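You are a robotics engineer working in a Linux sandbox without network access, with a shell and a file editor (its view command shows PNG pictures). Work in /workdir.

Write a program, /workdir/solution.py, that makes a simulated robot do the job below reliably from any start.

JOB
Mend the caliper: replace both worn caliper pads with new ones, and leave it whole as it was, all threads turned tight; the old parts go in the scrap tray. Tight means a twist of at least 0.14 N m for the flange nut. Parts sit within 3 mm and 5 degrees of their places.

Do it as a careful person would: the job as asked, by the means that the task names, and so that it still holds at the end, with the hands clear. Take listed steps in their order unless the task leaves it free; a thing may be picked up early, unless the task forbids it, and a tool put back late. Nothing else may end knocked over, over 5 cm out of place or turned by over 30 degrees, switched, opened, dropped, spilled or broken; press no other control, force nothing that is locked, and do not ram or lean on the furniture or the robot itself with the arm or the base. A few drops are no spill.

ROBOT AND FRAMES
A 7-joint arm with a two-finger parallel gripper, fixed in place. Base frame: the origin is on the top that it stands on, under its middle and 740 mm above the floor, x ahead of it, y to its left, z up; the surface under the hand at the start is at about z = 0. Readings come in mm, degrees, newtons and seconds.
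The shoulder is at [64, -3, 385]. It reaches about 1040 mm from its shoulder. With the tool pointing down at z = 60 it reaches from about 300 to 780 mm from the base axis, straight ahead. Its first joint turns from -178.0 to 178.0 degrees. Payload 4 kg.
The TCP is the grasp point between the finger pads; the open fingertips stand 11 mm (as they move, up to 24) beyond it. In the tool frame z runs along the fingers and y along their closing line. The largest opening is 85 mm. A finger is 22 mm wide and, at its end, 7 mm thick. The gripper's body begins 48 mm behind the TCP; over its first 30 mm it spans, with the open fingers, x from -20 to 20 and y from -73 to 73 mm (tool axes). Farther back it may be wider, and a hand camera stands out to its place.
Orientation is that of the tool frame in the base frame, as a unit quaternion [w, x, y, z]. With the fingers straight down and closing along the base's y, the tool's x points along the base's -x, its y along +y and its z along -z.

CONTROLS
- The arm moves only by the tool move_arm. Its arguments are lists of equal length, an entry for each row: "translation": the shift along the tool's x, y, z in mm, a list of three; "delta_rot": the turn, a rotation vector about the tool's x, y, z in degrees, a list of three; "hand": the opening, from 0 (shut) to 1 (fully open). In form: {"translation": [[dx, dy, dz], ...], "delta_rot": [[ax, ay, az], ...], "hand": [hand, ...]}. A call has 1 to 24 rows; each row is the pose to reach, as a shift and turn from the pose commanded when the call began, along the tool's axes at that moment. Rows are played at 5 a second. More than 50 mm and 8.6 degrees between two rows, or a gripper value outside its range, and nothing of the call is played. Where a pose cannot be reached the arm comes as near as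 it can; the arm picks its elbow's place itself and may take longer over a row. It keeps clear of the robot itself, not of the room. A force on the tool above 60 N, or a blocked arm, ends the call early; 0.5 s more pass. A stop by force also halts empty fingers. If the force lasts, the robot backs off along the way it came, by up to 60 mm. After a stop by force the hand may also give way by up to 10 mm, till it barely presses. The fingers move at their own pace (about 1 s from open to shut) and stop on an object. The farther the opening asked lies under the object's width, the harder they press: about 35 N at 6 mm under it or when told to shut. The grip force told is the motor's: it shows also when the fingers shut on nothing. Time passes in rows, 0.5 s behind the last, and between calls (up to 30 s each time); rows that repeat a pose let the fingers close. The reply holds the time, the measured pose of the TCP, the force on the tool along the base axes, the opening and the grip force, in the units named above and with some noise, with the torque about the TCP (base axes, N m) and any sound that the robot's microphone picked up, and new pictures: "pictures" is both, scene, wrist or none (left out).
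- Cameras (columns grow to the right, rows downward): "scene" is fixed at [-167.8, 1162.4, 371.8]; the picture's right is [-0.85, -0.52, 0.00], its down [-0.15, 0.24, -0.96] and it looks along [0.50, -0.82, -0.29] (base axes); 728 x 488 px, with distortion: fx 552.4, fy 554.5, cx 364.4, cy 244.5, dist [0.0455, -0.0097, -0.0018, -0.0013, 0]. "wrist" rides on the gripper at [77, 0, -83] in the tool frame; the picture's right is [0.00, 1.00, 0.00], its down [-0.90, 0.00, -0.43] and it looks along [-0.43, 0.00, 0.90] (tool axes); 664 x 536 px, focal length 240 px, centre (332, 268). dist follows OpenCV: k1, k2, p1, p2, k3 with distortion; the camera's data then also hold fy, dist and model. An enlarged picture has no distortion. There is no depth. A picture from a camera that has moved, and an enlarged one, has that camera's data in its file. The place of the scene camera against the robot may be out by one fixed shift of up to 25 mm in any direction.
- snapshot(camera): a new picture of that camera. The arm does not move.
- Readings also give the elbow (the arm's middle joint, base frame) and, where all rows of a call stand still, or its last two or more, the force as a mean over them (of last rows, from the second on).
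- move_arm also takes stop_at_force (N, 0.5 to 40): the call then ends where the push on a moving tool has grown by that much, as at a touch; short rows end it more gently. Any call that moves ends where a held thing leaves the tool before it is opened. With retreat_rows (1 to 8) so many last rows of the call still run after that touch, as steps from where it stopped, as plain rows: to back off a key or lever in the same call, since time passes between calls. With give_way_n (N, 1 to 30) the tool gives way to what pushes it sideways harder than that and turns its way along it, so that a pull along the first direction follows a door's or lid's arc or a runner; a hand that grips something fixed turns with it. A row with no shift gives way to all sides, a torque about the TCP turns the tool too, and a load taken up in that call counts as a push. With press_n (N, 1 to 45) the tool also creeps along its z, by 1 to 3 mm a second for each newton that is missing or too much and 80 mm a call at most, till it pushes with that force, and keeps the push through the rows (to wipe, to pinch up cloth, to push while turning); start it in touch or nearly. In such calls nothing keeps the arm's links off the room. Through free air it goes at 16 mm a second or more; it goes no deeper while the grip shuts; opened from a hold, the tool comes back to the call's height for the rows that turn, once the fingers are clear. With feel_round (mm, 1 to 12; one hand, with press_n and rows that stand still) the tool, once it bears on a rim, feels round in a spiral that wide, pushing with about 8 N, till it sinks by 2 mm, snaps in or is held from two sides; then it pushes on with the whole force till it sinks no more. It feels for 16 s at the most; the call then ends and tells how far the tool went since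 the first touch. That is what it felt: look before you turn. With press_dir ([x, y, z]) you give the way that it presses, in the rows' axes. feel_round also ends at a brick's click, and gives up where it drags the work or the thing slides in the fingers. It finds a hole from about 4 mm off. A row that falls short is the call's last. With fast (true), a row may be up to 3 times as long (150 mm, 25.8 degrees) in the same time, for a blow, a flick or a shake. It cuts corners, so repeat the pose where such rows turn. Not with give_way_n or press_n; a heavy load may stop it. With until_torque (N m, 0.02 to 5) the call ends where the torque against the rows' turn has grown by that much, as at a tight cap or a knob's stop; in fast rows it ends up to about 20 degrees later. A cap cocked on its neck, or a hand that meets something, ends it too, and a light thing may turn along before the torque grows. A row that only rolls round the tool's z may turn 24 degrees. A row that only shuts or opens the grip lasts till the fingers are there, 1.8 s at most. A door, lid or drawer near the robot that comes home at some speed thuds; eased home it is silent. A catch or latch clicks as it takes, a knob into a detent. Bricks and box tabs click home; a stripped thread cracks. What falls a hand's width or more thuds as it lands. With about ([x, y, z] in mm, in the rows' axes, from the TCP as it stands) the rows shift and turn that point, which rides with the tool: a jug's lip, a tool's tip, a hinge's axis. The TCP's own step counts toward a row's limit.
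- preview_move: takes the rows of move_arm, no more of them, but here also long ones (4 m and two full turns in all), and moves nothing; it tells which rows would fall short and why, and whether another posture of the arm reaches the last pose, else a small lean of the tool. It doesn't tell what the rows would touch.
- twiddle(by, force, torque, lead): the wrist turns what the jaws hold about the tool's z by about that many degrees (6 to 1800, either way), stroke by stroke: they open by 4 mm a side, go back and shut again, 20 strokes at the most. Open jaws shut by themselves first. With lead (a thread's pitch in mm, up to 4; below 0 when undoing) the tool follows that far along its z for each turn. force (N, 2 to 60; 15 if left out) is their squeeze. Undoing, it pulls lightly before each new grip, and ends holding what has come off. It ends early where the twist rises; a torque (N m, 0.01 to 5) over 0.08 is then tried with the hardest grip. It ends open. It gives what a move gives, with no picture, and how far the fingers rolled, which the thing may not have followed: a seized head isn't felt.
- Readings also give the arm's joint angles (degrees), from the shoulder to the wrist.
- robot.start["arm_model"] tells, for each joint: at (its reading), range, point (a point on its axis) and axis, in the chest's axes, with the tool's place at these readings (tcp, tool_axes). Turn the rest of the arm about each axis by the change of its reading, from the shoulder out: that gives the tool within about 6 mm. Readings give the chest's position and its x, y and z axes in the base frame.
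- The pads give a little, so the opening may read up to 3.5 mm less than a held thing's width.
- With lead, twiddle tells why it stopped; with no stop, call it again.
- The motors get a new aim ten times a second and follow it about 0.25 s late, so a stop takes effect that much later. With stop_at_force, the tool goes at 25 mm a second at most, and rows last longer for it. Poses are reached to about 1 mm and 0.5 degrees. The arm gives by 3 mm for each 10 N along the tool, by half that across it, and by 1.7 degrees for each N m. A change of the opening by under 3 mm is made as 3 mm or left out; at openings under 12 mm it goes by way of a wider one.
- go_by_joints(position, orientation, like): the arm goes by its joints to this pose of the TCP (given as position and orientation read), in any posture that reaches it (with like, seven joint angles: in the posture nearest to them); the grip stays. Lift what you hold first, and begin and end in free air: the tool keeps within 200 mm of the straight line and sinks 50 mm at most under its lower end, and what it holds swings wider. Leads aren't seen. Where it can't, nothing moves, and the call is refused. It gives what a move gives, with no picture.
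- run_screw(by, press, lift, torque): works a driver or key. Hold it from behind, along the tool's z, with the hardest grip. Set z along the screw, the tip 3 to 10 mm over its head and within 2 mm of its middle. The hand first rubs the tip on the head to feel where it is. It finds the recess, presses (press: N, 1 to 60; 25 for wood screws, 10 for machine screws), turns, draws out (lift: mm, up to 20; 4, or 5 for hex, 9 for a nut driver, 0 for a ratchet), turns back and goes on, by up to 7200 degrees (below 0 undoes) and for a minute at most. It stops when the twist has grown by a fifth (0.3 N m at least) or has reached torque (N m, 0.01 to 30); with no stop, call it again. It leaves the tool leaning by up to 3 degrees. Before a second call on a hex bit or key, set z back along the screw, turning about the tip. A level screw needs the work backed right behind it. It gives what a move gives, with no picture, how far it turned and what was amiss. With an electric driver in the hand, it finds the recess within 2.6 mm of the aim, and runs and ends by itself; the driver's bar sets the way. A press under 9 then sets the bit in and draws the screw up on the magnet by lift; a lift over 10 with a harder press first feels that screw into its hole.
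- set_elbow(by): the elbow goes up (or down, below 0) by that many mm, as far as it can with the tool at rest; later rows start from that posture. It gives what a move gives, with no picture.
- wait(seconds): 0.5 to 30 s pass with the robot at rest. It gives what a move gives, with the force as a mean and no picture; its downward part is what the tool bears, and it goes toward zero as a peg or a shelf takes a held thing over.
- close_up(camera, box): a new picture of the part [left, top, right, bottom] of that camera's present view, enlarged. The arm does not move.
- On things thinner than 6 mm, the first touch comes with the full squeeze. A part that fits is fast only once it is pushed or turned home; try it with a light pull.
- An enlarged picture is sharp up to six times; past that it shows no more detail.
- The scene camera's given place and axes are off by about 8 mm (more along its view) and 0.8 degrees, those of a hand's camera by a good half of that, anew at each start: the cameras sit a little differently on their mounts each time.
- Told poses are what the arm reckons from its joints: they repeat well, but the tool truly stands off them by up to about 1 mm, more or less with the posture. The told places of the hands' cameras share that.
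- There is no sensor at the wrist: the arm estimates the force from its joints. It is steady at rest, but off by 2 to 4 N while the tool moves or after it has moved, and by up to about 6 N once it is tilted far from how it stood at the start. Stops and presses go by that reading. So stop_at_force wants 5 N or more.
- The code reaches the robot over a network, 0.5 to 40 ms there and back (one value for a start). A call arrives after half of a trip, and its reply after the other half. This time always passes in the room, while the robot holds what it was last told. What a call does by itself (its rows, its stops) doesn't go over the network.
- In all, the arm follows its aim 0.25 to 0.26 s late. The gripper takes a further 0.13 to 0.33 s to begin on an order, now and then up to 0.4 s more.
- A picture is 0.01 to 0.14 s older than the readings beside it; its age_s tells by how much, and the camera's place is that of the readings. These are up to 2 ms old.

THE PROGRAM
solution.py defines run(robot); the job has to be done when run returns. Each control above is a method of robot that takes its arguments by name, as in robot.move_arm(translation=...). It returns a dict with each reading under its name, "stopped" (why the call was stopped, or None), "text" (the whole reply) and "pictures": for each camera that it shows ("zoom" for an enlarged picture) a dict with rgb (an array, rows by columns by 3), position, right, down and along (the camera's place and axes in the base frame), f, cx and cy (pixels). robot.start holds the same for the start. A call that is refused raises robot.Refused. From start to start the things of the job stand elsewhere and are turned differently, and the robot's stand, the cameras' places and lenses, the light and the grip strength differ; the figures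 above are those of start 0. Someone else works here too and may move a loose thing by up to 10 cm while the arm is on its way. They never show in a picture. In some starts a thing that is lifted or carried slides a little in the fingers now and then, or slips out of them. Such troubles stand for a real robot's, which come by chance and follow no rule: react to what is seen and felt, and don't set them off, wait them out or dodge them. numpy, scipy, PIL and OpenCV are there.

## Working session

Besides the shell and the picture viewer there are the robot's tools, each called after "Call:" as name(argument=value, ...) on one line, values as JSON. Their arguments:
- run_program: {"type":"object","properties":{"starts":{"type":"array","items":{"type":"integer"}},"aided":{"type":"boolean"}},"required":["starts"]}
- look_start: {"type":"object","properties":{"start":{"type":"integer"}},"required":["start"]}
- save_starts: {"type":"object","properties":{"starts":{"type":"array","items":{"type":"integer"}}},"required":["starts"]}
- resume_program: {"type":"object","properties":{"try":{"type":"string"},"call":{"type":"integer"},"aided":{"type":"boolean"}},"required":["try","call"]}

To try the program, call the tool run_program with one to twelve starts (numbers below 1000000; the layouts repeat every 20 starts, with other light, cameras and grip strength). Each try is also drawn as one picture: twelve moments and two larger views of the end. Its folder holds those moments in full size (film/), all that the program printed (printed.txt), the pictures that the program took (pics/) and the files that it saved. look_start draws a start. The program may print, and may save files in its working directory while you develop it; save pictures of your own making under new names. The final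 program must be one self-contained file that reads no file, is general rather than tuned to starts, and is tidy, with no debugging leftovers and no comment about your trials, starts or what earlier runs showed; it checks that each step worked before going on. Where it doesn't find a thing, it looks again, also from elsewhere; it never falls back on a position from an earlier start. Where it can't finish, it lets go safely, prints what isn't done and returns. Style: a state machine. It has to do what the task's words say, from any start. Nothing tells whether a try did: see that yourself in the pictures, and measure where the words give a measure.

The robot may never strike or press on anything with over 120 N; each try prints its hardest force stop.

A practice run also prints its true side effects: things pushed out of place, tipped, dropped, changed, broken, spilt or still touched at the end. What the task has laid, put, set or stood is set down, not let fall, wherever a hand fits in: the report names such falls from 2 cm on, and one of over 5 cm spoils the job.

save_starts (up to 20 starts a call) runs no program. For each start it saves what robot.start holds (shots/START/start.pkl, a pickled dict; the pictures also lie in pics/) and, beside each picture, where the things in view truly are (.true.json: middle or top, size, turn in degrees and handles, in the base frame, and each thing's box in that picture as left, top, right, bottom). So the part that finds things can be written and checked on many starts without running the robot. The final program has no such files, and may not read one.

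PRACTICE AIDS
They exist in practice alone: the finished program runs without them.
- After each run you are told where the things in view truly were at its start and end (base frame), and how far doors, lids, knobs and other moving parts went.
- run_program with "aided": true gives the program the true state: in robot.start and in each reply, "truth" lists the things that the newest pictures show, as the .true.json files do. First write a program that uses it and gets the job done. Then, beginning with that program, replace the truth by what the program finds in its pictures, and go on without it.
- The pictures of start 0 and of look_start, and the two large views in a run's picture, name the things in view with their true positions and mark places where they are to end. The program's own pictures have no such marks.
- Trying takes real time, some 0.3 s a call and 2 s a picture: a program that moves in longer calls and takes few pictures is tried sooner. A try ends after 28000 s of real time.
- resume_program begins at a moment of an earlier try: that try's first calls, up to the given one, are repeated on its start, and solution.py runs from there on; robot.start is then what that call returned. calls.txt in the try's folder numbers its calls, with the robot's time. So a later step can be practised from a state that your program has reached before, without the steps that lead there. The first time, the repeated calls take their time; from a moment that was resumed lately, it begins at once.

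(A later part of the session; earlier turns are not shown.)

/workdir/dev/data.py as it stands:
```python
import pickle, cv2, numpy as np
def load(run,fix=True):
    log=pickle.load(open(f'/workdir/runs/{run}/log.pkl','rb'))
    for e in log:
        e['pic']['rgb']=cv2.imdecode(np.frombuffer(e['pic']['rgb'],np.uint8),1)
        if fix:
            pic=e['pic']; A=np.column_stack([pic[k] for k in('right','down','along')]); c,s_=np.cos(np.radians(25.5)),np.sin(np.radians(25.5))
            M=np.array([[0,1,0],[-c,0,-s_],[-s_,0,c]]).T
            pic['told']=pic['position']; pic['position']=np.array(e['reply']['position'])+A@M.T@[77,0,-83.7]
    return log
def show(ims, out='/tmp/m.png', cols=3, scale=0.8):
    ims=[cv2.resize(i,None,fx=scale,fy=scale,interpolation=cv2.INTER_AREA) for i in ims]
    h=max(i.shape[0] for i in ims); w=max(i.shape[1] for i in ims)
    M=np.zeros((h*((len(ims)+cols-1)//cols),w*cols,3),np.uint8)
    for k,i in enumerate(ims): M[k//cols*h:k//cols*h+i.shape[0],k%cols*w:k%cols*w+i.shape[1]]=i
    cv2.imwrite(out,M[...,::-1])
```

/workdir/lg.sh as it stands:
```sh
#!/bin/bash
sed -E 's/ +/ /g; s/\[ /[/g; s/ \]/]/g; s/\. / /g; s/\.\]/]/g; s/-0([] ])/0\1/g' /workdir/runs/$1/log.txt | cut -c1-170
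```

```bash
cd /workdir; sed -n 1,330p src/c_job.py
```

```text
# ------------------------------------------------------------------------------------------------------ the parts

class Grip(NamedTuple):
    place: np.ndarray  # of the hand, in the part's frame
    width: float
    effort: float  # grips with less are tried first

    @property
    def opening(self):
        return self.width + 13


def grip_at(tips, width, yaw, pitch=0.0, effort=0.0):
    """A grip with the middle of the fingertips at a point of the part."""
    return Grip(pose(tips, yaw, pitch) @ pose((0, 0, tip_depth(width))), width, effort)


class Kind(NamedTuple):
    name: str
    shape: Shape
    colour: str
    period: int  # the turn about z that leaves it as it was
    postures: list  # the pitches at which it comes to rest
    grips: list
    held_slack: tuple = GRIPPED


FACE_GRIPS = [grip_at((0, 0, 48.7), PAD_THICKNESS, yaw) for yaw in (-90, 90)]
EDGE_GRIPS = [grip_at((8.2 * side, 0, 54.9), TAB_WIDTH, 90 - 90 * side, -42, 200) for side in (1, -1)]
NUTS = Kind('flange nut', NUT, 'steel', 60, [0, 180, 104],
            [grip_at((0, 0, 2.6), NUT_FLATS, yaw) for yaw in range(0, 360, 60)], PINCHED)
RETAINERS = Kind('pad retainer', RETAINER, 'yellow', 180, [0, 90, 180],
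                 [grip_at((0, 29 * side, 0), RETAINER_WIDTH, -90 * side) for side in (1, -1)])
WORN_PADS = Kind('worn pad', WORN_PAD, 'rust', 360, [90, -90, 0], EDGE_GRIPS)
NEW_PADS = Kind('new pad', NEW_PAD, 'green', 360, [0, 90, -90], FACE_GRIPS + EDGE_GRIPS)
TRAYS = Kind('scrap tray', TRAY, 'red', 180, [0], [])


class Seat(NamedTuple):
    place: np.ndarray
    slack: tuple = LEVEL  # how freely a part sits there
    depth: float = 0.0  # how far it goes in or over something on its way there
    tilt: float = 0.0  # about its lower edge while it is lowered

    @property
    def entry(self):
        return self.place @ pose(pitch=self.tilt)


def resting(shape, spot, yaw, pitch, floor):
    """The pose of a shape with its middle over a spot and its lowest corner on a floor."""
    place = pose((*spot, 0), yaw, pitch) @ pose(-shape.middle)
    return raised(place, floor - apply(place, shape.corners)[:, 2].min())


# Seats, in the caliper's frame.
STUDS = [Seat(pose((0, s * STUD_Y, NUT_Z + THREAD_TRAVEL)), THREADED, 6) for s in (-1, 1)]
SLOTS = [Seat(pose((s * SLOT_X, 0, SLOT_Z), 90 + 90 * s), SEATED, 46) for s in (-1, 1)]
BRIDGE = Seat(pose((0, 0, RETAINER_Z)), SEATED, 23)
NUT_PARKS = [Seat(pose((112, y, 0))) for y in (-100, -150, -200, -250)]
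RETAINER_PARKS = [Seat(resting(RETAINER, (x, y), 0, 0, 0)) for x, y in ((120, 21), (120, -150), (-88, 0))]
# These are in the tray's frame, turned so that x points toward the caliper.
TRAY_SEATS = [Seat(resting(WORN_PAD, (x, 0), 90 - 90 * side, 90 * side, TRAY_FLOOR), tilt=-21 * side)
              for x in (-38, 34) for side in (1, -1)]


class Part:
    """A loose thing, with where it was last seen and how freely it sits there."""

    def __init__(self, kind, place=None, slack=LEVEL):
        self.kind, self.shape, self.place, self.slack = kind, kind.shape, place, slack
        self.unscrewed = self.tight = False

    @property
    def corners(self):
        return apply(self.place, self.shape.corners)

    @property
    def middle(self):
        return apply(self.place, self.shape.middle)


# -------------------------------------------------------------------------------------------------------- the job

SURE, HOVER, PATIENCE = 0.25, 55.0, 8


class State(Enum):
    FIND_CALIPER = auto()
    CALIBRATE = auto()
    SURVEY = auto()
    CHOOSE = auto()
    UNDO_NUT = auto()
    PARK_NUT = auto()
    PARK_RETAINER = auto()
    SCRAP_PAD = auto()
    FIT_PAD = auto()
    FIT_RETAINER = auto()
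    START_NUT = auto()
    RUN_DOWN_NUT = auto()
    TIGHTEN_NUT = auto()
    INSPECT = auto()
    RECOVER = auto()
    GIVE_UP = auto()
    DONE = auto()


class Job:
    """The state machine. Each state is the method of its name, which returns the next state or raises Trouble."""

    def __init__(self, robot):
        self.arm = Arm(robot)
        self.eye = Eye(self.arm)
        self.caliper, self.calibrated = None, False
        self.tray, self.retainer = Part(TRAYS), Part(RETAINERS)
        self.nuts, self.worn, self.new = ([Part(kind), Part(kind)] for kind in (NUTS, WORN_PADS, NEW_PADS))
        self.part = None  # the one being worked on
        self.grip = self.in_hand = None  # how it is held, and its pose in the hand's frame
        self.troubles = 0

    def run(self):
        state = State.FIND_CALIPER
        while state is not State.DONE:
            try:
                state = getattr(self, state.name.lower())()
            except Trouble as trouble:
                print(f'{state.name}: {trouble}')
                self.troubles += 1
                state = State.RECOVER if self.troubles < PATIENCE else State.GIVE_UP

    # What is where

    @property
    def board(self):
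        return self.caliper[2, 3]

    def things(self, without=None):
        """The shapes and poses of everything that is known."""
        parts = (self.tray, self.retainer, *self.nuts, *self.worn, *self.new)
        return [(CALIPER, self.caliper)] + [(part.shape, part.place) for part in parts
                                            if part is not without and part.place is not None]

    def seated(self, part, seat):
        """Whether a part is in a seat of the caliper. A nut is at any height on its stud."""
        if part is self.part and self.grip:
            return False
        offset = inv(self.caliper @ seat.place) @ part.place
        low, turn = (-THREAD_TRAVEL, 0) if part.kind is NUTS else (0, wrap(yaw_of(offset), part.kind.period))
        return norm(offset[:2, 3]) < 3 and low - 3 < offset[2, 3] < 2.5 and lean(offset) < 6 and abs(turn) < 5

    def fitted(self, part, seats):
        return any(self.seated(part, seat) for seat in seats)

    def free(self, seats, parts):
        return [seat for seat in seats if not any(self.seated(part, seat) for part in parts)]

    def on_caliper(self, part):
        held = part is self.part and self.grip
        return held or (np.abs(apply(inv(self.caliper), part.middle)[:2]) < (60, 100)).all()

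    def scrapped(self, pad):
        held = pad is self.part and self.grip
        return not held and (np.abs(apply(inv(self.tray.place), pad.corners)) < (88, 93, 45)).all()

    def floor_at(self, spot, part):
        """The height at which a part would lie at a spot."""
        if part is self.tray or self.tray.place is None:
            return self.board
        return self.board + TRAY_FLOOR * (np.abs(apply(inv(self.tray.place), (*spot, 0))[:2]) < 85).all()

    def thread_left(self, nut):
        """How far a nut on a stud stands above the retainer."""
        return apply(inv(self.caliper), nut.place[:3, 3])[2] - NUT_Z

    # Looking

    def sight(self, part):
        """Measures a part near where it was, and tells whether it is there."""
        if part.place is None:
            return False
        turns = (0, 20, 40) if part.kind is NUTS else (0,)
        guesses = [part.place @ pose(yaw=turn) for turn in turns]
        score, place = best_fit(part.shape, guesses, [self.eye.look(part.corners)], part.slack, 8, self.things(part))
        if score > SURE:
            part.place = place
        return score > SURE

    def search(self, part):
        """Looks for a part among the patches of its colour in the whole view, and tells whether it is found."""
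        view, others, shape = self.eye.whole(), self.things(part), part.shape
        size, found = np.ptp(shape.corners, axis=0).max(), []
        twins = [apply(place, shape.middle) for other, place in others if other is shape]
        for blob in view.blobs(part.kind.colour):
            points = view.on_level(blob, self.board + 15)
            spot, length, _, yaw = footprint(points)
            if not 0.5 * size < length < 2 * size or not view.shows(points, others).mean() > 0.3:
                continue
            close, floor, guesses = self.eye.look(points, 20), self.floor_at(spot, part), []
            for pitch in part.kind.postures:
                height = apply(resting(shape, spot, 0, pitch, floor), shape.middle)[2]
                spot = footprint(view.on_level(blob, height))[0]
                turns = (0, 20, 40) if part.kind is NUTS else (0, 90) if part is self.tray else (0, 180)
                guesses += [resting(shape, spot, yaw + turn, pitch, floor) for turn in turns]
            score, place = best_fit(shape, guesses, [close], LEVEL, 16, others)
            if all(norm(apply(place, shape.middle) - twin) > 12 for twin in twins):
                found.append((score, place))
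        score, place = max(found, key=lambda entry: entry[0], default=(0, None))
        if score > SURE:
            part.place, part.slack = place, LEVEL
        return score > SURE

    def locate(self, part):
        """Finds a part: from here, or else from above where it was, or else from above the whole board."""
        if self.sight(part):
            return
        near = [] if part.place is None else [lookout(part.middle, 240, *how) for how in ((20, 120), (110,), (-70,))]
        board = [lookout(apply(self.caliper, (0, y, 0)), height, wrist)
                 for y, height, wrist in ((0, 380, 110), (-200, 300, 20), (180, 300, 20), (0, 300, -70))]
        for hand in filter(self.arm.reaches, near + board):
            self.travel(hand, None if self.grip else FULL_OPENING)
            if self.sight(part) or self.search(part):
                return
        raise Trouble(f'the {part.kind.name} is nowhere to be seen')

    def caliper_from_here(self):
        """The caliper as seen from this posture of the arm, which is what counts for a close fit."""
        view, others = self.eye.look(apply(self.caliper, CALIPER.corners), 0), self.things()[1:]
        return fit(CALIPER, self.caliper, [view], CLAMPED, 2, others)

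    def measure_held(self):
        """Measures how the part sits in the fingers, where it may have slid."""
        part, hand = self.part, self.arm.hand
        if not self.arm.holds(self.grip.width):
            raise Trouble(f'the {part.kind.name} has left the fingers')
        view, pivot = self.eye.look(apply(hand @ self.in_hand, part.shape.corners)), pose((0, 0, -15))
        guesses = [view.hand @ pivot @ pose((0, 0, -drop), pitch=pitch) @ inv(pivot) @ self.in_hand
                   for drop, pitch in ((0, 0), (5, 0), (5, 8), (5, -8))]
        score, part.place = best_fit(part.shape, guesses, [view], part.kind.held_slack, 4, self.things(part),
                                     view.hand @ pivot)
        if score > SURE:
            self.in_hand = inv(view.hand) @ part.place

    # Moving parts

    def travel(self, hand, opening=None):
        self.arm.travel(hand, [apply(self.in_hand, self.part.shape.corners)] if self.grip else [], opening)
        if self.grip:
            self.part.place = self.arm.hand @ self.in_hand

    def has_room(self, points, part):
        """Whether some points keep clear of the board and of everything but one part."""
        room = [shape.distance(apply(inv(place), points)).min() for shape, place in self.things(part)]
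        return min(points[:, 2].min() - self.board, *room) > -0.5

    def hand_fits(self, hand, grip, part):
        points = apply(hand, np.vstack([hand_shape(grip.opening).skin, CAMERA_HOUSING.skin]))
        within_range = lean(hand) < 55 and abs(wrist_angle(hand)) < 168 and self.arm.reaches(hand)
        return within_range and self.has_room(points, part)

    def plan(self, part, seats):
        """The easiest grip that suits both where the part is and one of the seats, and that seat."""
        options = []
        for grip in [self.grip._replace(place=inv(self.in_hand))] if self.grip else part.kind.grips:
            for rank, seat in enumerate(seats):
                for turn in range(0, 360, part.kind.period):
                    turned = seat._replace(place=seat.place @ pose(yaw=turn))
                    hands = [turned.entry @ grip.place] + ([] if self.grip else [part.place @ grip.place])
                    effort = grip.effort + 50 * rank + sum(map(strain, hands))
                    options.append((effort, grip, turned, hands))
        for _, grip, seat, hands in sorted(options, key=lambda option: option[0]):
            if all(self.hand_fits(hand, grip, part) for hand in hands):
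                return grip, seat
        raise Trouble(f'there is no way to take the {part.kind.name} where it is to go')

    def take(self, part, seats):
        """Picks a part up so that it can go to one of the seats."""
        for _ in range(3):
            grip, before = self.plan(part, seats)[0], part.place
            self.travel(raised(part.place @ grip.place, HOVER), grip.opening)
            self.locate(part)
            if apart(part.place, before) < 10 and apart(self.arm.hand, raised(before @ grip.place, HOVER)) < 5:
                break
        else:
            raise Trouble(f'the {part.kind.name} is seen at a different place each time')
        grip = self.plan(part, seats)[0]
        self.arm.go(raised(part.place @ grip.place, HOVER - 10), opening=grip.opening)
        if self.arm.lower(part.place @ grip.place) > 2.5:
            raise Trouble(f'the fingers met something above the {part.kind.name}')
        self.arm.set_fingers(0)
        if not self.arm.holds(grip.width):
            raise Trouble(f'the fingers missed the {part.kind.name}')
        self.in_hand = inv(grip.place)
        if not self.arm.pull(50 if part.slack is SEATED else 14):
            raise Trouble(f'the {part.kind.name} is stuck')
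        self.grip = grip

    def put(self, part, seats):
        """Sets the held part down in one of the seats, feeling round a little if it doesn't go in."""
        seat = self.plan(part, seats)[1]
        for shift in ((0, 0), (0, 0), (1.2, 0), (-1.2, 0), (0, 1.2), (0, -1.2)):
            self.travel(raised(seat.entry @ inv(self.in_hand), seat.depth + 30))
            self.measure_held()
            correction = self.caliper_from_here() @ inv(self.caliper) if seat.depth else np.eye(4)
            target = correction @ seat.entry @ pose((*shift, 0)) @ inv(self.in_hand)
            if self.arm.lower(target, seat.depth, beyond=8) < 3:
                break
            self.arm.go(raised(target, seat.depth + 10), step=5)
        else:
            raise Trouble(f'the {part.kind.name} does not go down into its place')
        part.place, part.slack = seat.place, seat.slack
        self.let_go()
        self.locate(part)

    def let_go(self):
        self.arm.set_fingers(self.grip.opening)
        self.grip = None
        self.arm.go(raised(self.arm.hand, 20), step=10)
        self.arm.go(raised(self.arm.hand, HOVER - 20))

    def move(self, seats, frame):
        """Brings the part that is being worked on to one of some seats, which are given in a frame."""
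        part, seats = self.part, [seat._replace(place=frame @ seat.place) for seat in seats]
        seats = [seat for seat in seats if seat.depth or self.has_room(apply(seat.place, part.shape.skin), part)]
        if not self.grip:
            self.take(part, seats)
        self.put(part, seats)

    # Turning nuts
```

```bash
cd /workdir; sed -n 331,700p src/c_job.py
```

```text
    def close_in_on_nut(self, wrist):
        """Puts the open fingers round the nut on its stud, with the wrist near an angle."""
        nut = self.part

        def hand():
            hands = [nut.place @ grip.place for grip in NUTS.grips]
            return min(hands, key=lambda option: abs(wrist_angle(option) - wrist))

        self.travel(raised(hand(), 40), NUTS.grips[0].opening)
        self.measure_nut()
        if self.arm.lower(hand()) > 2.5:
            raise Trouble('the fingers met something above the flange nut')

    def measure_nut(self):
        nut = self.part
        if not self.sight(nut) or not self.fitted(nut, STUDS):
            raise Trouble('the flange nut is not on its stud')

    def turn_nut(self, way, strokes):
        """Gives the nut some strokes, and tells how far it is seen to have gone."""
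        nut = self.part
        before = self.thread_left(nut)
        for _ in range(strokes):
            self.arm.stroke(way, NUTS.grips[0].opening)
        self.arm.go(raised(self.arm.hand, 40))
        nut.place = raised(nut.place, np.clip(before - way * strokes * STROKE / 360 * THREAD_PITCH,
                                              0, THREAD_TRAVEL) - before)
        self.measure_nut()
        return way * (before - self.thread_left(nut))

    # The states

    def find_caliper(self):
        """Finds the caliper by its brass retainer, turning the hand and then swinging the arm to look round."""
        start = self.arm.hand
        spots = [start[:2, 3]] + list(polygon(450, 12)[[2, 1, 3, 0, 11, 10]])
        hands = [lookout(spot, 400, wrist, 0) for spot in spots for wrist in (135, 45, -45, -135)]
        for hand in [None, *hands]:
            if hand is not None:
                self.arm.travel(hand)
            view = self.eye.whole()
            for blob in sorted(view.blobs('yellow'), key=len, reverse=True):
                guess = self.caliper_under(view, blob)
                if guess is not None and self.arm.reaches(lookout(guess[:3, 3], 380, -70)):
                    self.arm.travel(lookout(guess[:3, 3], 380, -70))
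                    view_above = self.eye.look(apply(guess, CALIPER.corners), 50)
                    for patch in view_above.blobs('yellow'):
                        self.caliper = self.caliper_under(view_above, patch, SURE - 0.05)
                        if self.caliper is not None:
                            return State.CALIBRATE
        raise Trouble('the caliper is nowhere to be seen')

    @staticmethod
    def caliper_under(view, blob, least=0.0):
        """The caliper's pose if this patch is its retainer."""
        spot, length, width, yaw = footprint(view.on_level(blob, BOARD_TOP + NUT_Z))
        if not 100 < length < 200 or width > 70:
            return None
        guess = pose((*spot, BOARD_TOP), wrap(yaw, 180))
        score, place = best_fit(CALIPER, [guess], [view], LEVEL, 16, [(RETAINER, raised(guess, RETAINER_Z))])
        return place if score >= least else None

    def calibrate(self):
        """Looks at the caliper from four sides and at the fingers, to learn how the camera really sits."""
        views, finger_views = [], []
        for wrist, height, opening in ((-135, 230, 85), (-45, 200, 50), (45, 230, 30), (135, 200, 30)):
            self.arm.travel(lookout(self.caliper[:3, 3], height, wrist), opening=opening)
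            views.append(self.eye.look(apply(self.caliper, CALIPER.corners)))
            finger_views.append(self.eye.look(apply(self.arm.hand, prism(oblong(-11, 11, -opening / 2, opening / 2),
                                                                         -25, 15)), 18))
        correction, self.caliper = calibrate(views, finger_views, self.caliper)
        retainer = [(RETAINER, raised(self.caliper, RETAINER_Z))]
        if min(agreement(CALIPER, self.caliper, [view], retainer) for view in views) < SURE - 0.05:
            raise Trouble('the views of the caliper do not agree')
        self.eye.mount, self.calibrated = self.eye.mount @ correction, True
        self.eye.balance(views[1], CALIPER, self.caliper, retainer)
        return State.SURVEY

    def survey(self):
        """Finds the tray and the new pads; the other parts are where the caliper holds them."""
        for part in (self.tray, *self.new):
            self.locate(part)
        if apply(inv(self.caliper), self.tray.middle)[1] < 0:
            self.caliper = self.caliper @ pose(yaw=180)
        for part, seat in zip((self.retainer, *self.nuts, *self.worn), (BRIDGE, *STUDS, *SLOTS)):
            part.place, part.slack = self.caliper @ seat.place, seat.slack
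        for nut in self.nuts:
            nut.place = raised(nut.place, -THREAD_TRAVEL)
        return State.CHOOSE

    def open_steps(self):
        """The steps that are still to do, in their order, each with its part."""
        worn = [pad for pad in self.worn if not self.scrapped(pad)]
        new = [pad for pad in self.new if not self.fitted(pad, SLOTS)]
        steps = []
        if new:
            for nut in filter(self.on_caliper, self.nuts):
                threaded = self.fitted(nut, STUDS) and not nut.unscrewed
                steps.append((State.UNDO_NUT if threaded else State.PARK_NUT, nut))
            steps += [(State.PARK_RETAINER, self.retainer)] * bool(self.on_caliper(self.retainer))
        steps += [(State.SCRAP_PAD, pad) for pad in worn] + [(State.FIT_PAD, pad) for pad in new]
        if new or not self.seated(self.retainer, BRIDGE):
            steps.append((State.FIT_RETAINER, self.retainer))
        for nut in self.nuts:
            if new or not self.fitted(nut, STUDS):
                steps.append((State.START_NUT, nut))
            elif not nut.tight:
                steps.append((State.RUN_DOWN_NUT if self.thread_left(nut) > 2 else State.TIGHTEN_NUT, nut))
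        return steps

    def choose(self):
        steps = [step for step in self.open_steps() if not self.grip or step[1] is self.part]
        state, self.part = steps[0] if steps else (State.INSPECT, None)
        return state

    def undo_nut(self):
        self.close_in_on_nut(-120)
        way_left = THREAD_TRAVEL - self.thread_left(self.part)
        self.turn_nut(-1, max(int(way_left / THREAD_PITCH * 360 / STROKE), 0) + 2)
        if self.thread_left(self.part) < THREAD_TRAVEL - 1.5:
            raise Trouble('the flange nut has not come up its thread')
        self.part.unscrewed, self.part.tight = True, False
        return State.CHOOSE

    def park_nut(self):
        self.part.unscrewed = False
        self.move(NUT_PARKS, self.caliper)
        return State.CHOOSE

    def park_retainer(self):
        self.move(RETAINER_PARKS, self.caliper)
        return State.CHOOSE

    def scrap_pad(self):
        """Lays a worn pad in the tray, nearly flat, with the hand leaning toward the caliper."""
        self.travel(lookout(self.tray.middle, 240, 20, 130))
        self.locate(self.tray)
        toward = np.degrees(np.arctan2(*(self.caliper[:3, 3] - self.tray.middle)[1::-1]))
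        frame = pose(self.tray.place[:3, 3], toward + wrap(yaw_of(self.tray.place) - toward, 90))
        self.move(TRAY_SEATS, frame)
        if not self.scrapped(self.part):
            raise Trouble('the worn pad is not in the tray')
        return State.CHOOSE

    def fit_pad(self):
        self.move(self.free(SLOTS, self.new), self.caliper)
        if not self.fitted(self.part, SLOTS):
            raise Trouble('the new pad is not seated')
        return State.CHOOSE

    def fit_retainer(self):
        self.move([BRIDGE], self.caliper)
        if not self.seated(self.retainer, BRIDGE):
            raise Trouble('the retainer is not seated')
        return State.CHOOSE

    def start_nut(self):
        self.move(self.free(STUDS, self.nuts), self.caliper)
        if not self.fitted(self.part, STUDS):
            raise Trouble('the flange nut is not on its stud')
        return State.CHOOSE

    def run_down_nut(self):
        """Screws the nut down to just above the retainer, with an early look at whether the thread has caught."""
        self.close_in_on_nut(120)
        left = self.thread_left(self.part)
        strokes = 3 if left > THREAD_TRAVEL - 1.5 else max(int((left - 0.6) / THREAD_PITCH * 360 / STROKE), 1)
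        if self.turn_nut(1, strokes) < 0.3 * strokes:
            raise Trouble('the flange nut does not go down its thread')
        return State.CHOOSE

    def tighten_nut(self):
        """Turns in small steps till the flats prise the jaws apart, which takes more twist than tight asks for."""
        self.close_in_on_nut(120)
        self.arm.set_fingers(0)
        if not self.arm.holds(NUT_FLATS):
            raise Trouble('the fingers missed the flange nut')
        gap, prised = self.arm.gap, False
        for _ in range(12):
            self.arm.screw(20)
            gap = min(gap, self.arm.gap)
            prised = self.arm.gap > gap + 1.2
            if prised:
                break
        self.arm.set_fingers(NUTS.grips[0].opening)
        self.turn_nut(1, 0)
        if prised and self.thread_left(self.part) > 2.5:
            raise Trouble('the flange nut binds above the retainer')
        self.part.tight = prised
        return State.CHOOSE

    def inspect(self):
        """Looks everything over once more and leaves the hand clear."""
        self.travel(lookout(self.tray.middle, 240, 20, 130), FULL_OPENING)
        for part in (self.tray, *self.worn):
            self.locate(part)
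        self.travel(lookout(self.caliper[:3, 3], 220, 20, 10))
        for part in (self.retainer, *self.new, *self.nuts):
            self.locate(part)
        if self.open_steps():
            raise Trouble('not everything is as it should be')
        self.travel(raised(self.arm.hand, 100))
        return State.DONE

    def recover(self):
        """Gets the hand clear and finds out what has become of the part."""
        if self.grip and not self.arm.holds(self.grip.width):
            self.grip = None
        if not self.grip:
            self.arm.set_fingers(min(max(self.arm.gap + 12, 20), FULL_OPENING))
        self.arm.go(raised(self.arm.hand, HOVER), step=10)
        if not self.calibrated:
            return State.FIND_CALIPER
        if self.retainer.place is None:
            return State.SURVEY
        if self.part and not self.grip:
            self.locate(self.part)
        return State.CHOOSE

    def give_up(self):
        """Sets down what is held, gets the hand clear and tells what isn't done."""
        try:
            if self.grip and self.arm.holds(self.grip.width):
                self.travel(pose(apply(self.caliper, (115, -200, 190))) @ pose(-self.arm.hand[:3, 3]) @ self.arm.hand)
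                self.arm.lower(raised(self.arm.hand, self.board - self.part.corners[:, 2].min()), beyond=10)
            self.arm.set_fingers(min(self.arm.gap + 15, FULL_OPENING))
            self.grip = None
            self.arm.go(raised(self.arm.hand, 120), step=15)
        except Trouble as trouble:
            print(f'The hand may not be clear: {trouble}')
        steps = self.open_steps() if self.retainer.place is not None else None
        print('Not done:', 'the whole job' if steps is None else
              ', '.join(state.name.lower().replace('_', ' ') for state, _ in steps) or 'the last inspection')
        return State.DONE


def run(robot):
    Job(robot).run()
```

```bash
cd /workdir; ls runs runs/014_start13; ./lg.sh 014_start13 | sed -n '/FIT_PAD/,$p' | head -120
```

```text
runs:
002_start0
003_start0
004_start0
005_start0
005_start4
006_start0
007_start0
008_start1
008_start2
008_start3
008_start4
008_start5
008_start6
008_start7
008_start8
009_start1
009_start2
009_start3
009_start4
009_start5
009_start6
009_start7
009_start8
010_start3
010_start8
011_start2
011_start8
012_start0
013_start2
013_start3
013_start8
014_start10
014_start11
014_start12
014_start13
014_start14
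014_start15
014_start16
014_start17
014_start2
014_start4
014_start8
014_start9

runs/014_start13:
calls.txt
film
film.png
log.txt
pics
pics.pkl
printed.txt
solution.py
381 == FIT_PAD
385 fit new pic 39 0.66 [29.7 -230.3 0 0 0 0] err [0.9 1 -0.6] tilt 0
390 lower short 0.2 lateral [-0.5 0] hand [29.2 -230.3 73.1 -90.1 0.1 0.1] F [0.3, 1.7, -0.4]
392 fingers 0 4.8 32.0
396 fit new pic 40 0.61 in hand [0 -0.1 -73.2 90.1 0.1 0.1] err [-0.1 1 -1] tilt 0
396 caliper [0.2 0.3 0 0.1 0 0]
404 lower short -0.1 lateral [0.2 0.2] hand [-20 0.6 101.1 -89.7 0 0.2] F [-1.7, -0.1, -2.5]
406 fingers 18.0 18.1 0.1
408 fit new pic 42 0.66 [-19.8 0.4 27.4 0.3 0 0] err [0.4 0.5 -1.1] tilt 0
408 == FIT_PAD
408 unreachable [-45 -228.8 72.9 90 0 0]
408 unreachable [-45 -228.8 72.9 -90 0 0]
408 unreachable [-52.6 -228.8 72.5 0 -42 0]
412 fit new pic 43 0.38 [-45.5 -230.1 0 0.1 0 0] err [0.7 0.8 -0.6] tilt 0
412 unreachable [-45.5 -230.1 72.9 90.1 0 0]
412 unreachable [-45.5 -230.1 72.9 -89.9 0 0]
412 unreachable [-53.2 -230.1 72.5 0.1 -42 0]
417 lower short -0.3 lateral [-0.1 -0.3] hand [-37.9 -230.4 72.2 179.9 -41.9 -0.1] F [0.2, 0.6, 0.6]
419 fingers 0 27.9 33.5
428 fit new pic 44 0.19 in hand [-43.7 0.1 -63.7 -180 -42.6 -0.1] err [0.9 0 7.3] tilt 2 <<<<
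428 caliper [0.1 -0.4 -0.2 0.1 0 0]
433 lower short 57.6 lateral [0.1 0] hand [12.9 -0.4 158 0.1 -41.9 0.1] F [-1.6, 0.8, -3.7]
436 fit new pic 46 0.18 in hand [-43.2 -0.2 -64.5 179.9 -41.9 0.2] err [0.4 0.1 7.4] tilt 3 <<<<
436 caliper [0.3 -0.3 -0.1 0.2 0 0]
441 lower short 57.2 lateral [1 0.3] hand [14 0 157.7 0.3 -42.2 0.2] F [-0.1, 1.5, -6.0]
444 fit new pic 48 0.19 in hand [-43.8 0 -62.4 180 -43 0] err [0.6 -0.2 7.5] tilt 1 <<<<
444 caliper [-0.3 -0.2 -0.3 0.1 0 0]
452 lower short 11.4 lateral [0.5 0.4] hand [11.7 0.3 111.6 0.4 -42.2 0] F [-0.1, 0.5, -5.9]
457 fit new pic 50 0.19 in hand [-44.1 -0.2 -62.1 179.9 -43.2 0.2] err [0.5 0.1 7.8] tilt 0 <<<<
457 caliper [-0.1 -0.2 -0.2 0.1 0 0]
464 lower short 11.5 lateral [-0.9 0.4] hand [12.9 0.2 111.9 -0.3 -41.9 0.3] F [0.0, 1.1, -5.1]
469 fit new pic 52 0.21 in hand [-48.4 -0.1 -62.8 179.9 -45.5 0.1] err [1 -0.1 3.5] tilt 2 <<<<
469 caliper [-0.3 -0.2 -0.3 0.1 0 0]
477 lower short 11.5 lateral [-0.6 0.7] hand [11.9 -0.6 111.7 0.3 -41.9 -0.1] F [0.1, -0.1, -5.0]
482 fit new pic 54 0.19 in hand [-44.6 0.1 -61.7 180 -43.8 0] err [0.9 0.5 7.8] tilt 0 <<<<
482 caliper [0 -0.2 -0.3 0.1 0 0]
487 lower short 51.8 lateral [0.7 -1.4] hand [13.4 -0.4 152.1 0.3 -41.9 -0.5] F [1.3, -0.3, -5.1]
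488 !! FIT_PAD: the new pad does not go down into its place
488 == RECOVER
490 == FIT_PAD
491 fit new pic 56 0.19 in hand [-45.4 1.1 -61 -179.6 -45 -0.9] err [0.9 0.4 7.7] tilt 2 <<<<
491 caliper [0.1 -0.1 -0.2 0.1 0 0]
495 lower short 51.4 lateral [0.4 -1.1] hand [13.2 -1.2 151.8 -0.1 -42.1 0.2] F [-0.7, -1.4, -2.8]
499 fit new pic 58 0.19 in hand [-46 1.2 -60.5 -179.6 -45.7 -1] err [1.2 0.1 6.6] tilt 2 <<<<
499 caliper [0 -0.2 -0.3 0.1 0 0]
506 lower short 10.8 lateral [-0.6 0.6] hand [12.1 0.4 111.1 0.5 -41.9 -0.4] F [0.8, 1.6, -4.0]
511 fit new pic 60 0.19 in hand [-45.1 0.1 -61.4 -179.9 -44.6 -0.1] err [0.8 0.7 6.7] tilt 0 <<<<
511 caliper [-0.1 0 -0.2 0.1 0 0]
519 lower short 10.9 lateral [0.2 0.3] hand [11.6 0.3 111.2 0.1 -41.9 -0.3] F [0.5, -0.7, -4.7]
524 fit new pic 62 0.19 in hand [-44.2 0 -62.6 180 -43.3 0] err [1.3 0.2 7] tilt 1 <<<<
524 caliper [0.1 -0.3 -0.3 0.1 0 0]
534 lower short 10.8 lateral [-0.5 -0.4] hand [13.5 -0.7 111.1 -0.1 -41.7 -0.1] F [0.0, 1.8, -4.8]
539 fit new pic 64 0.19 in hand [-45.3 0 -60 180 -46.1 0] err [1.6 -0.3 7.9] tilt 1 <<<<
539 caliper [0.3 -0.2 -0.1 0.1 0 0]
547 lower short 10.7 lateral [0 0.5] hand [13 -0.9 111.1 -0.1 -41.9 -0.1] F [-0.7, 1.5, -5.2]
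552 fit new pic 66 0.19 in hand [-46.1 0.2 -61.2 -179.9 -45.4 -0.2] err [1.6 0.2 6.3] tilt 1 <<<<
552 caliper [0.2 -0.2 -0.2 0.1 0 0]
560 lower short 10.9 lateral [-0.1 -0.4] hand [12.8 0.6 111.2 0.1 -41.9 -0.3] F [-0.3, 0.0, -3.5]
562 !! FIT_PAD: the new pad does not go down into its place
562 == RECOVER
564 == FIT_PAD
565 fit new pic 68 0.19 in hand [-45.1 -0.2 -60.9 179.9 -44.6 0.2] err [1.2 0.6 7.4] tilt 1 <<<<
565 caliper [0 0 -0.2 0.1 0 0]
573 lower short 15.8 lateral [0.7 0.6] hand [13.4 0.5 116.1 0 -42.2 0] F [1.2, 1.6, -3.6]
578 fit new pic 70 0.19 in hand [-47.6 -0.1 -63.6 180 -44.4 0.1] err [1.3 -0.1 9.3] tilt 0 <<<<
578 caliper [0.1 0 -0.1 0.1 0 0]
585 lower short 15.8 lateral [0.3 0.4] hand [13.1 0.3 116.2 0 -42.2 0] F [-0.1, 1.6, -4.8]
590 fit new pic 72 0.19 in hand [-48.3 -0.2 -64.1 179.9 -44.7 0.2] err [0.5 0.3 7.3] tilt 0 <<<<
590 caliper [0 0.1 -0.3 0.1 0 0]
598 lower short 15.8 lateral [0.8 0.1] hand [12.3 0.2 116.1 0.1 -41.9 0] F [0.0, -0.1, -5.6]
602 fit new pic 74 0.19 in hand [-46.9 -0.1 -65.6 179.9 -42.7 0.1] err [0.7 0 7.6] tilt 2 <<<<
602 caliper [0 0 -0.2 0.1 0 0]
605 !! FIT_PAD: the arm fell short of a pose
605 == RECOVER
607 !! RECOVER: the arm fell short of a pose
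607 == RECOVER
609 == FIT_PAD
610 fit new pic 76 0.19 in hand [-45.8 -0.2 -64.3 179.9 -42.3 0.2] err [0.7 -0.1 7] tilt 2 <<<<
610 caliper [-0.1 -0.1 -0.4 0.1 0 0]
618 lower short 13.8 lateral [0.4 0.3] hand [13.1 0.2 113.9 0 -42.3 0] F [-1.0, 0.6, -5.4]
623 fit new pic 78 0.20 in hand [-47.7 -0.1 -63.4 179.9 -44.1 0.1] err [0.4 -0.1 6.8] tilt 0 <<<<
623 caliper [0.1 0.1 -0.3 0.1 0 0]
630 lower short 13.9 lateral [0.4 0.4] hand [13.2 0.4 114.2 0 -41.8 0] F [0.4, 0.6, -5.9]
635 fit new pic 80 0.20 in hand [-47.5 -0.1 -63.5 179.9 -44 0.1] err [0.4 0.2 6.3] tilt 0 <<<<
635 caliper [0 0 -0.2 0.1 0 0]
643 lower short 14.0 lateral [0.2 0.3] hand [11.7 0.4 114.3 0 -42.2 0] F [0.2, 1.2, -5.6]
648 fit new pic 82 0.20 in hand [-46.4 -0.1 -64.8 179.9 -42.6 0.1] err [1.2 -0.3 6.7] tilt 2 <<<<
648 caliper [0.1 -0.3 -0.3 0.1 0 0]
655 lower short 13.7 lateral [-0.1 0.3] hand [13.9 0 114 0.1 -42.3 -0.1] F [0.8, 1.2, -5.5]
660 fit new pic 84 0.21 in hand [-48.7 -0.1 -62.5 180 -45.5 0.1] err [1.4 0.4 6.8] tilt 1 <<<<
660 caliper [0.3 -0.1 -0.3 0.1 0 0]
668 lower short 13.9 lateral [-0.2 0.7] hand [12.8 -0.7 114.2 0.5 -42.2 0] F [0.7, 2.1, -5.4]
672 fit new pic 86 0.19 in hand [-47.6 0.2 -63.7 -180 -44 -0.2] err [1.1 -0.1 6.4] tilt 1 <<<<
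672 caliper [0.3 -0.2 -0.3 0.1 0 0]
680 lower short 14.1 lateral [0.1 -0.5] hand [13 0.5 114.4 0.1 -41.9 -0.3] F [-0.9, -1.4, -4.2]
683 !! FIT_PAD: the new pad does not go down into its place
683 == RECOVER
685 == FIT_PAD
686 fit new pic 88 0.20 in hand [-47.9 -0.2 -63.5 179.9 -44.4 0.2] err [0.8 0.2 6.4] tilt 1 <<<<
686 caliper [0.2 0.2 -0.2 0.1 0 0]
693 lower short 14.0 lateral [0.7 0.2] hand [13.6 0.4 114.4 -0.3 -42.1 0.4] F [-0.3, 0.6, -5.6]
698 fit new pic 90 0.18 in hand [-46.8 -0.3 -62.2 179.9 -44.4 0.2] err [0.4 0 8.7] tilt 0 <<<<
698 caliper [-0.1 0.1 -0.2 0.1 0 0]
706 lower short 14.2 lateral [0.4 0.1] hand [13 0.2 114.5 0 -41.9 0] F [-0.2, 2.1, -5.2]
710 fit new pic 92 0.20 in hand [-47.5 -0.2 -64 179.8 -43.8 0.2] err [0.6 -0.2 6.7] tilt 1 <<<<
710 caliper [0 0 -0.2 0.1 0 0]
718 lower short 14.1 lateral [0.8 0.2] hand [12.3 0.2 114.4 -0.1 -42.1 0.3] F [-0.6, -0.6, -3.6]
723 fit new pic 94 0.20 in hand [-46.9 -0.2 -64.4 179.8 -43.1 0.2] err [0.9 0.2 6.9] tilt 1 <<<<
723 caliper [-0.1 0.2 -0.2 0.1 0 0]
731 lower short 13.9 lateral [0.4 -0.2] hand [14.2 0 114.2 -0.1 -42.1 0.1] F [-0.4, -0.1, -4.9]
736 fit new pic 96 0.20 in hand [-48.5 -0.1 -62.6 180 -45.2 0.1] err [1.2 -0.2 7] tilt 1 <<<<
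736 caliper [0.1 0 -0.3 0.1 0 0]
743 lower short 14.0 lateral [0.1 0.6] hand [12.9 -0.6 114.3 0 -41.7 0.3] F [1.0, 2.5, -4.0]
748 fit new pic 98 0.19 in hand [-47.4 0 -63.9 179.9 -43.9 0] err [0.5 0.7 7] tilt 1 <<<<
748 caliper [-0.1 -0.1 -0.3 0.1 0 0]
756 lower short 14.1 lateral [0 -0.2] hand [12.6 0.9 114.4 0.3 -41.9 -0.2] F [0.4, -2.1, -4.9]
758 !! FIT_PAD: the new pad does not go down into its place
758 == RECOVER
760 == FIT_PAD
761 fit new pic 100 0.20 in hand [-47.8 -0.2 -63.8 179.9 -44.2 0.2] err [0.7 -0.1 6.6] tilt 0 <<<<
```

View /workdir/start0/pics/000_wrist.png

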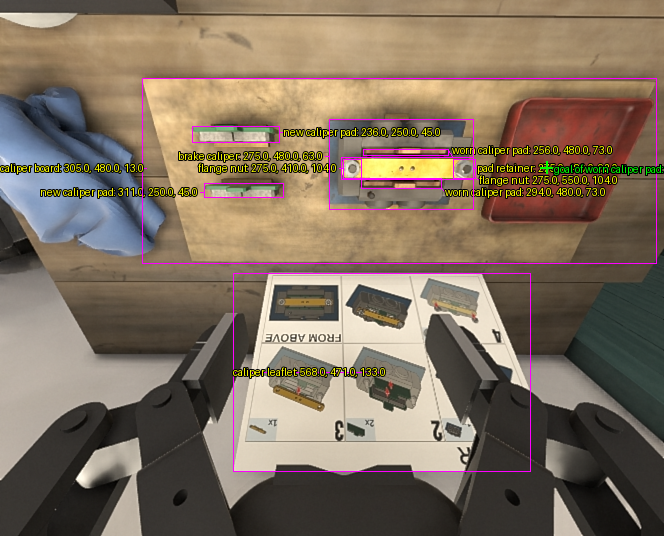

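View /workdir/start0/pics/000_scene.png

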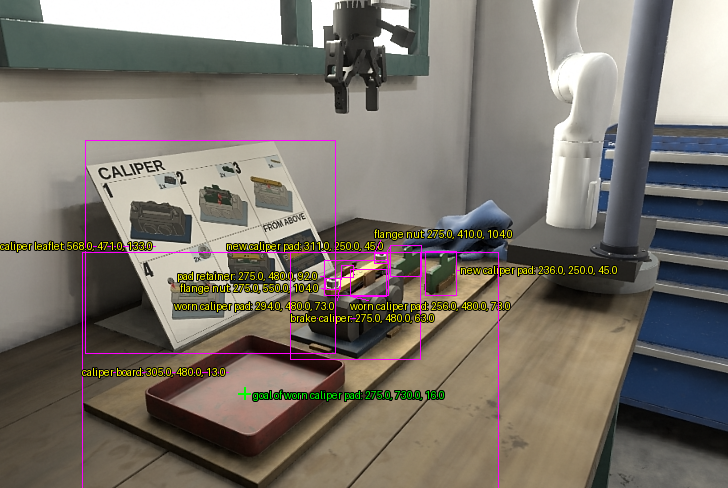

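```bash
cd /workdir/dev; python3 pv.py 014_start13:44,48,52,43; cat ../runs/014_start17/printed.txt; ../lg.sh 014_start17 | head -30; head -30 ../runs/014_start17/calls.txt | cut -c1-250
```

```text
FIND_CALIPER: stopped in row 11: the force on the tool passed its limit at 62 N (the readings are from after the stop); the commanded pose is now the measured one
PARK_NUT: the flange nut is stuck
PARK_NUT: the flange nut is stuck
SCRAP_PAD: the worn pad is seen at a different place each time
SCRAP_PAD: the worn pad is seen at a different place each time
SCRAP_PAD: the worn pad is seen at a different place each time
SCRAP_PAD: the worn pad is seen at a different place each time
SCRAP_PAD: the worn pad is seen at a different place each time
Not done: scrap pad, scrap pad, fit pad, fit pad, fit retainer, start nut, start nut
clock 526.6
0 == FIND_CALIPER
2 fit caliper pic 1 0.16 [679.3 246.9 12 -45 0 0] err [454.3 -183.1 -0.1] tilt 0 <<<<
10 !! FIND_CALIPER: stopped in row 11: the force on the tool passed its limit at 62 N (the readings are from after the stop); the commanded pose is now the measured one
10 == RECOVER
11 fingers 85.0 85.3 0.2
13 == FIND_CALIPER
13 fit caliper pic 2 0.32 [214.6 426.1 12 -0.1 0 0] 
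17 fit caliper pic 3 0.53 [222.8 422.7 12 -0.1 0 0] err [-2.2 -7.3 -0.1] tilt 0 <<<<
17 == CALIBRATE
30 mount [-2.4 2 1.3 -0.3 -0.4 0.6] caliper [224.4 429 11.4 0.1 0 0] white [1.07, 0.99, 0.94]
30 == SURVEY
33 fit tray pic 13 0.47 [-0.3 249.5 0 -0.1 0 0] err [-1.5 -1.5 -0.6] tilt 0
35 fit new pic 15 0.56 [-45 -229.5 0 0.1 0 0] err [0.3 -0.6 -0.6] tilt 0
35 fit new pic 16 0.05 [20.4 5.9 2.5 -127.1 -90 127.5] err [26.7 234.6 -25.6] tilt 0 <<<<
35 fit new pic 17 0.52 [29.8 -229.7 0 0.1 0 0] err [0.2 -0.6 -0.6] tilt 0
37 fit new pic 19 0.52 [29.9 -229.5 0 0.1 0 0] err [0.3 -0.4 -0.6] tilt 0
37 == UNDO_NUT
45 fit nut pic 20 0.66 [0.1 -69.9 88.2 0.2 0 0] err [-0.4 -1 1.1] tilt 0
48 lower short -0.4 lateral [0.3 0.4] hand [0.4 -69.6 114.7 120.4 0 0] F [-0.2, 1.4, -1.0]
123 fit nut pic 21 0.71 [0.2 -69.9 97.4 -0.5 0 0] err [-0.3 -0.9 1.2] tilt 0
123 == PARK_NUT
128 fit nut pic 22 0.48 [0.1 -69.8 96.6 -0.3 0 0] err [-0.4 -0.9 0.4] tilt 0
132 lower short -0.3 lateral [-0.1 -0.9] hand [0 -70.7 123.2 -120.3 0 -0.4] F [0.1, -0.4, -0.9]
134 fingers 0 16.8 22.9
136 !! PARK_NUT: the flange nut is stuck
136 == RECOVER
137 fingers 28.8 29.3 0.1
139 fit nut pic 23 0.47 [0.1 -69.9 96.8 -0.3 0 0] err [-0.4 -0.9 0.7] tilt 0
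139 == UNDO_NUT
144 fit nut pic 24 0.72 [0.2 -69.8 97.7 -0.1 0 0] err [-0.3 -0.8 1.5] tilt 0
1 0.0 s snapshot
2 2.2 s move_arm
3 2.2 s snapshot
4 7.7 s move_arm
5 10.4 s move_arm
6 11.3 s move_arm
7 13.2 s move_arm
8 13.2 s snapshot
9 16.7 s move_arm
10 16.7 s close_up
11 19.6 s move_arm
12 19.6 s close_up
13 19.7 s close_up
14 23.2 s move_arm
15 23.2 s close_up
16 23.3 s close_up
17 26.8 s move_arm
18 26.8 s close_up
19 26.9 s close_up
20 30.4 s move_arm
21 30.4 s close_up
22 30.5 s close_up
23 33.2 s move_arm
24 33.2 s snapshot
25 33.4 s close_up
26 34.6 s move_arm
27 34.6 s snapshot
28 34.7 s close_up
29 35.1 s close_up
30 35.3 s close_up
```

View /tmp/m.png

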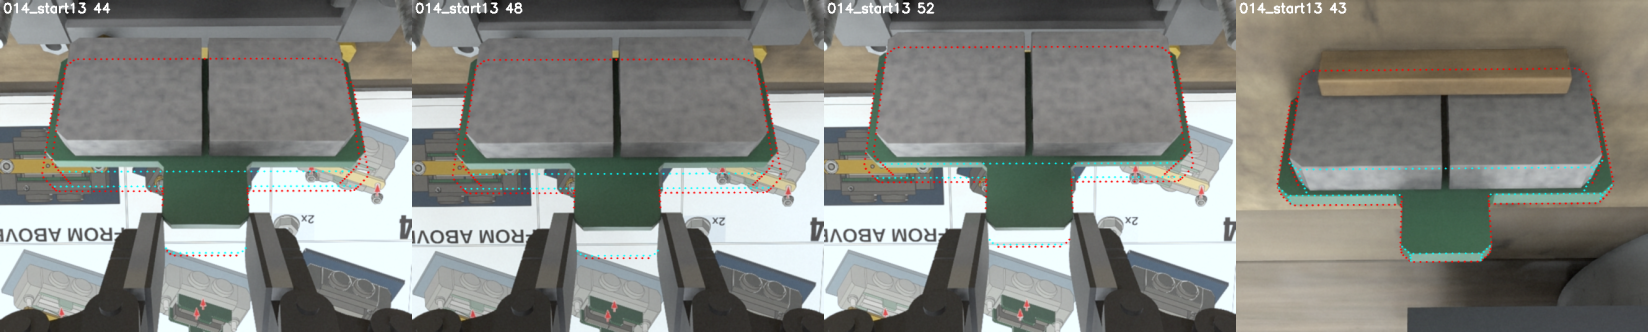

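```bash
cd /workdir/dev; cat data.py | head -40; python3 pv.py 014_start11:53,54,56 014_start2:54 014_start17:0,1,2,42
```

```text
import pickle, cv2, numpy as np
def load(run,fix=True):
    log=pickle.load(open(f'/workdir/runs/{run}/log.pkl','rb'))
    for e in log:
        e['pic']['rgb']=cv2.imdecode(np.frombuffer(e['pic']['rgb'],np.uint8),1)
        if fix:
            pic=e['pic']; A=np.column_stack([pic[k] for k in('right','down','along')]); c,s_=np.cos(np.radians(25.5)),np.sin(np.radians(25.5))
            M=np.array([[0,1,0],[-c,0,-s_],[-s_,0,c]]).T
            pic['told']=pic['position']; pic['position']=np.array(e['reply']['position'])+A@M.T@[77,0,-83.7]
    return log
def show(ims, out='/tmp/m.png', cols=3, scale=0.8):
    ims=[cv2.resize(i,None,fx=scale,fy=scale,interpolation=cv2.INTER_AREA) for i in ims]
    h=max(i.shape[0] for i in ims); w=max(i.shape[1] for i in ims)
    M=np.zeros((h*((len(ims)+cols-1)//cols),w*cols,3),np.uint8)
    for k,i in enumerate(ims): M[k//cols*h:k//cols*h+i.shape[0],k%cols*w:k%cols*w+i.shape[1]]=i
    cv2.imwrite(out,M[...,::-1])
```

View /tmp/m.png

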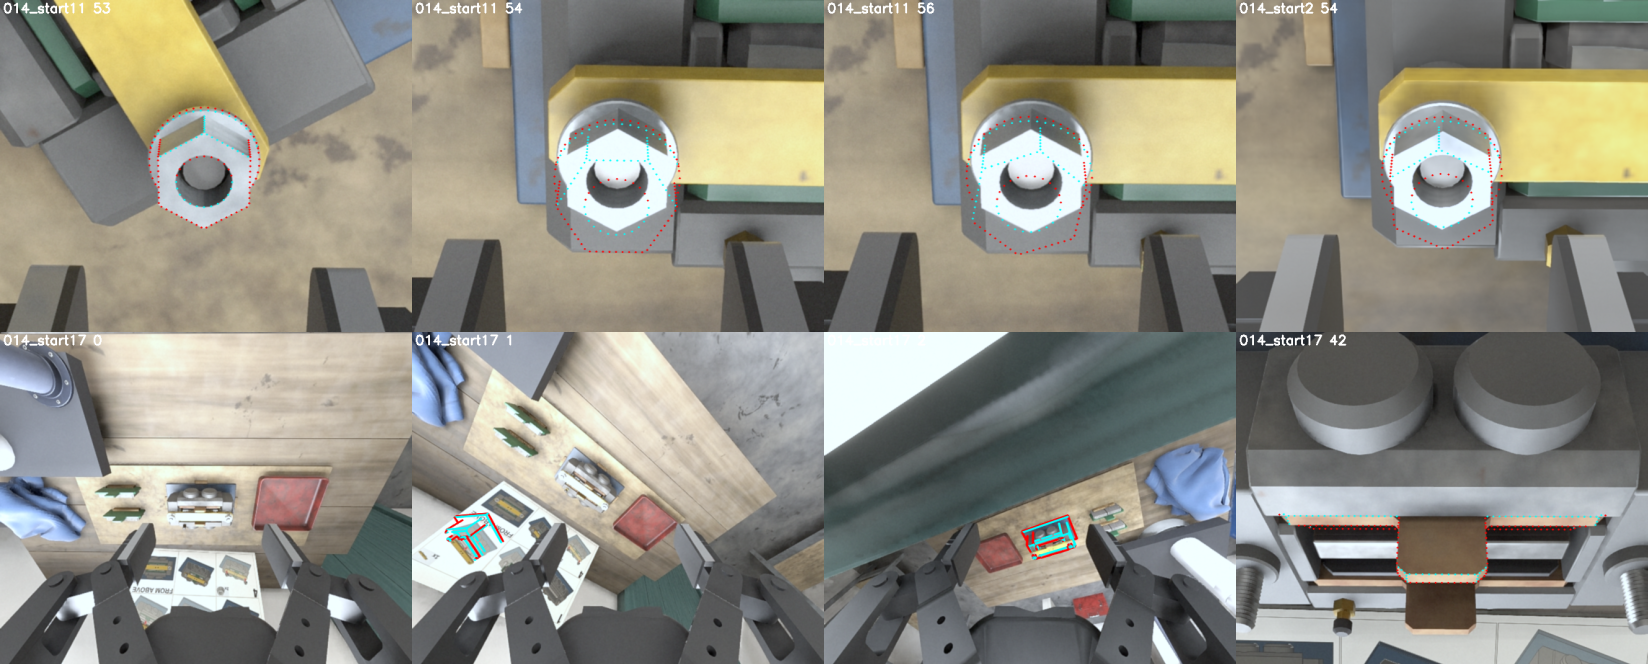

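Call:
save_starts(starts=[20,21,22,23,24,25,26,27,28,29,30,31,32,33,34,35,36,37,38,39])

```text
shots/20: start.pkl, pics/000_scene.true.json, pics/000_wrist.true.json
shots/21: start.pkl, pics/000_scene.true.json, pics/000_wrist.true.json
shots/22: start.pkl, pics/000_scene.true.json, pics/000_wrist.true.json
shots/23: start.pkl, pics/000_scene.true.json, pics/000_wrist.true.json
shots/24: start.pkl, pics/000_scene.true.json, pics/000_wrist.true.json
shots/25: start.pkl, pics/000_scene.true.json, pics/000_wrist.true.json
shots/26: start.pkl, pics/000_scene.true.json, pics/000_wrist.true.json
shots/27: start.pkl, pics/000_scene.true.json, pics/000_wrist.true.json
shots/28: start.pkl, pics/000_scene.true.json, pics/000_wrist.true.json
shots/29: start.pkl, pics/000_scene.true.json, pics/000_wrist.true.json
shots/30: start.pkl, pics/000_scene.true.json, pics/000_wrist.true.json
shots/31: start.pkl, pics/000_scene.true.json, pics/000_wrist.true.json
shots/32: start.pkl, pics/000_scene.true.json, pics/000_wrist.true.json
shots/33: start.pkl, pics/000_scene.true.json, pics/000_wrist.true.json
shots/34: start.pkl, pics/000_scene.true.json, pics/000_wrist.true.json
shots/35: start.pkl, pics/000_scene.true.json, pics/000_wrist.true.json
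shots/36: start.pkl, pics/000_scene.true.json, pics/000_wrist.true.json
shots/37: start.pkl, pics/000_scene.true.json, pics/000_wrist.true.json
shots/38: start.pkl, pics/000_scene.true.json, pics/000_wrist.true.json
shots/39: start.pkl, pics/000_scene.true.json, pics/000_wrist.true.json
```

Call:
save_starts(starts=[40,41,42,43,44,45,46,47,48,49,50,51,52,53,54,55,56,57,58,59])

```text
shots/40: start.pkl, pics/000_scene.true.json, pics/000_wrist.true.json
shots/41: start.pkl, pics/000_scene.true.json, pics/000_wrist.true.json
shots/42: start.pkl, pics/000_scene.true.json, pics/000_wrist.true.json
shots/43: start.pkl, pics/000_scene.true.json, pics/000_wrist.true.json
shots/44: start.pkl, pics/000_scene.true.json, pics/000_wrist.true.json
shots/45: start.pkl, pics/000_scene.true.json, pics/000_wrist.true.json
shots/46: start.pkl, pics/000_scene.true.json, pics/000_wrist.true.json
shots/47: start.pkl, pics/000_scene.true.json, pics/000_wrist.true.json
shots/48: start.pkl, pics/000_scene.true.json, pics/000_wrist.true.json
shots/49: start.pkl, pics/000_scene.true.json, pics/000_wrist.true.json
shots/50: start.pkl, pics/000_scene.true.json, pics/000_wrist.true.json
shots/51: start.pkl, pics/000_scene.true.json, pics/000_wrist.true.json
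shots/52: start.pkl, pics/000_scene.true.json, pics/000_wrist.true.json
shots/53: start.pkl, pics/000_scene.true.json, pics/000_wrist.true.json
shots/54: start.pkl, pics/000_scene.true.json, pics/000_wrist.true.json
shots/55: start.pkl, pics/000_scene.true.json, pics/000_wrist.true.json
shots/56: start.pkl, pics/000_scene.true.json, pics/000_wrist.true.json
shots/57: start.pkl, pics/000_scene.true.json, pics/000_wrist.true.json
shots/58: start.pkl, pics/000_scene.true.json, pics/000_wrist.true.json
shots/59: start.pkl, pics/000_scene.true.json, pics/000_wrist.true.json
```

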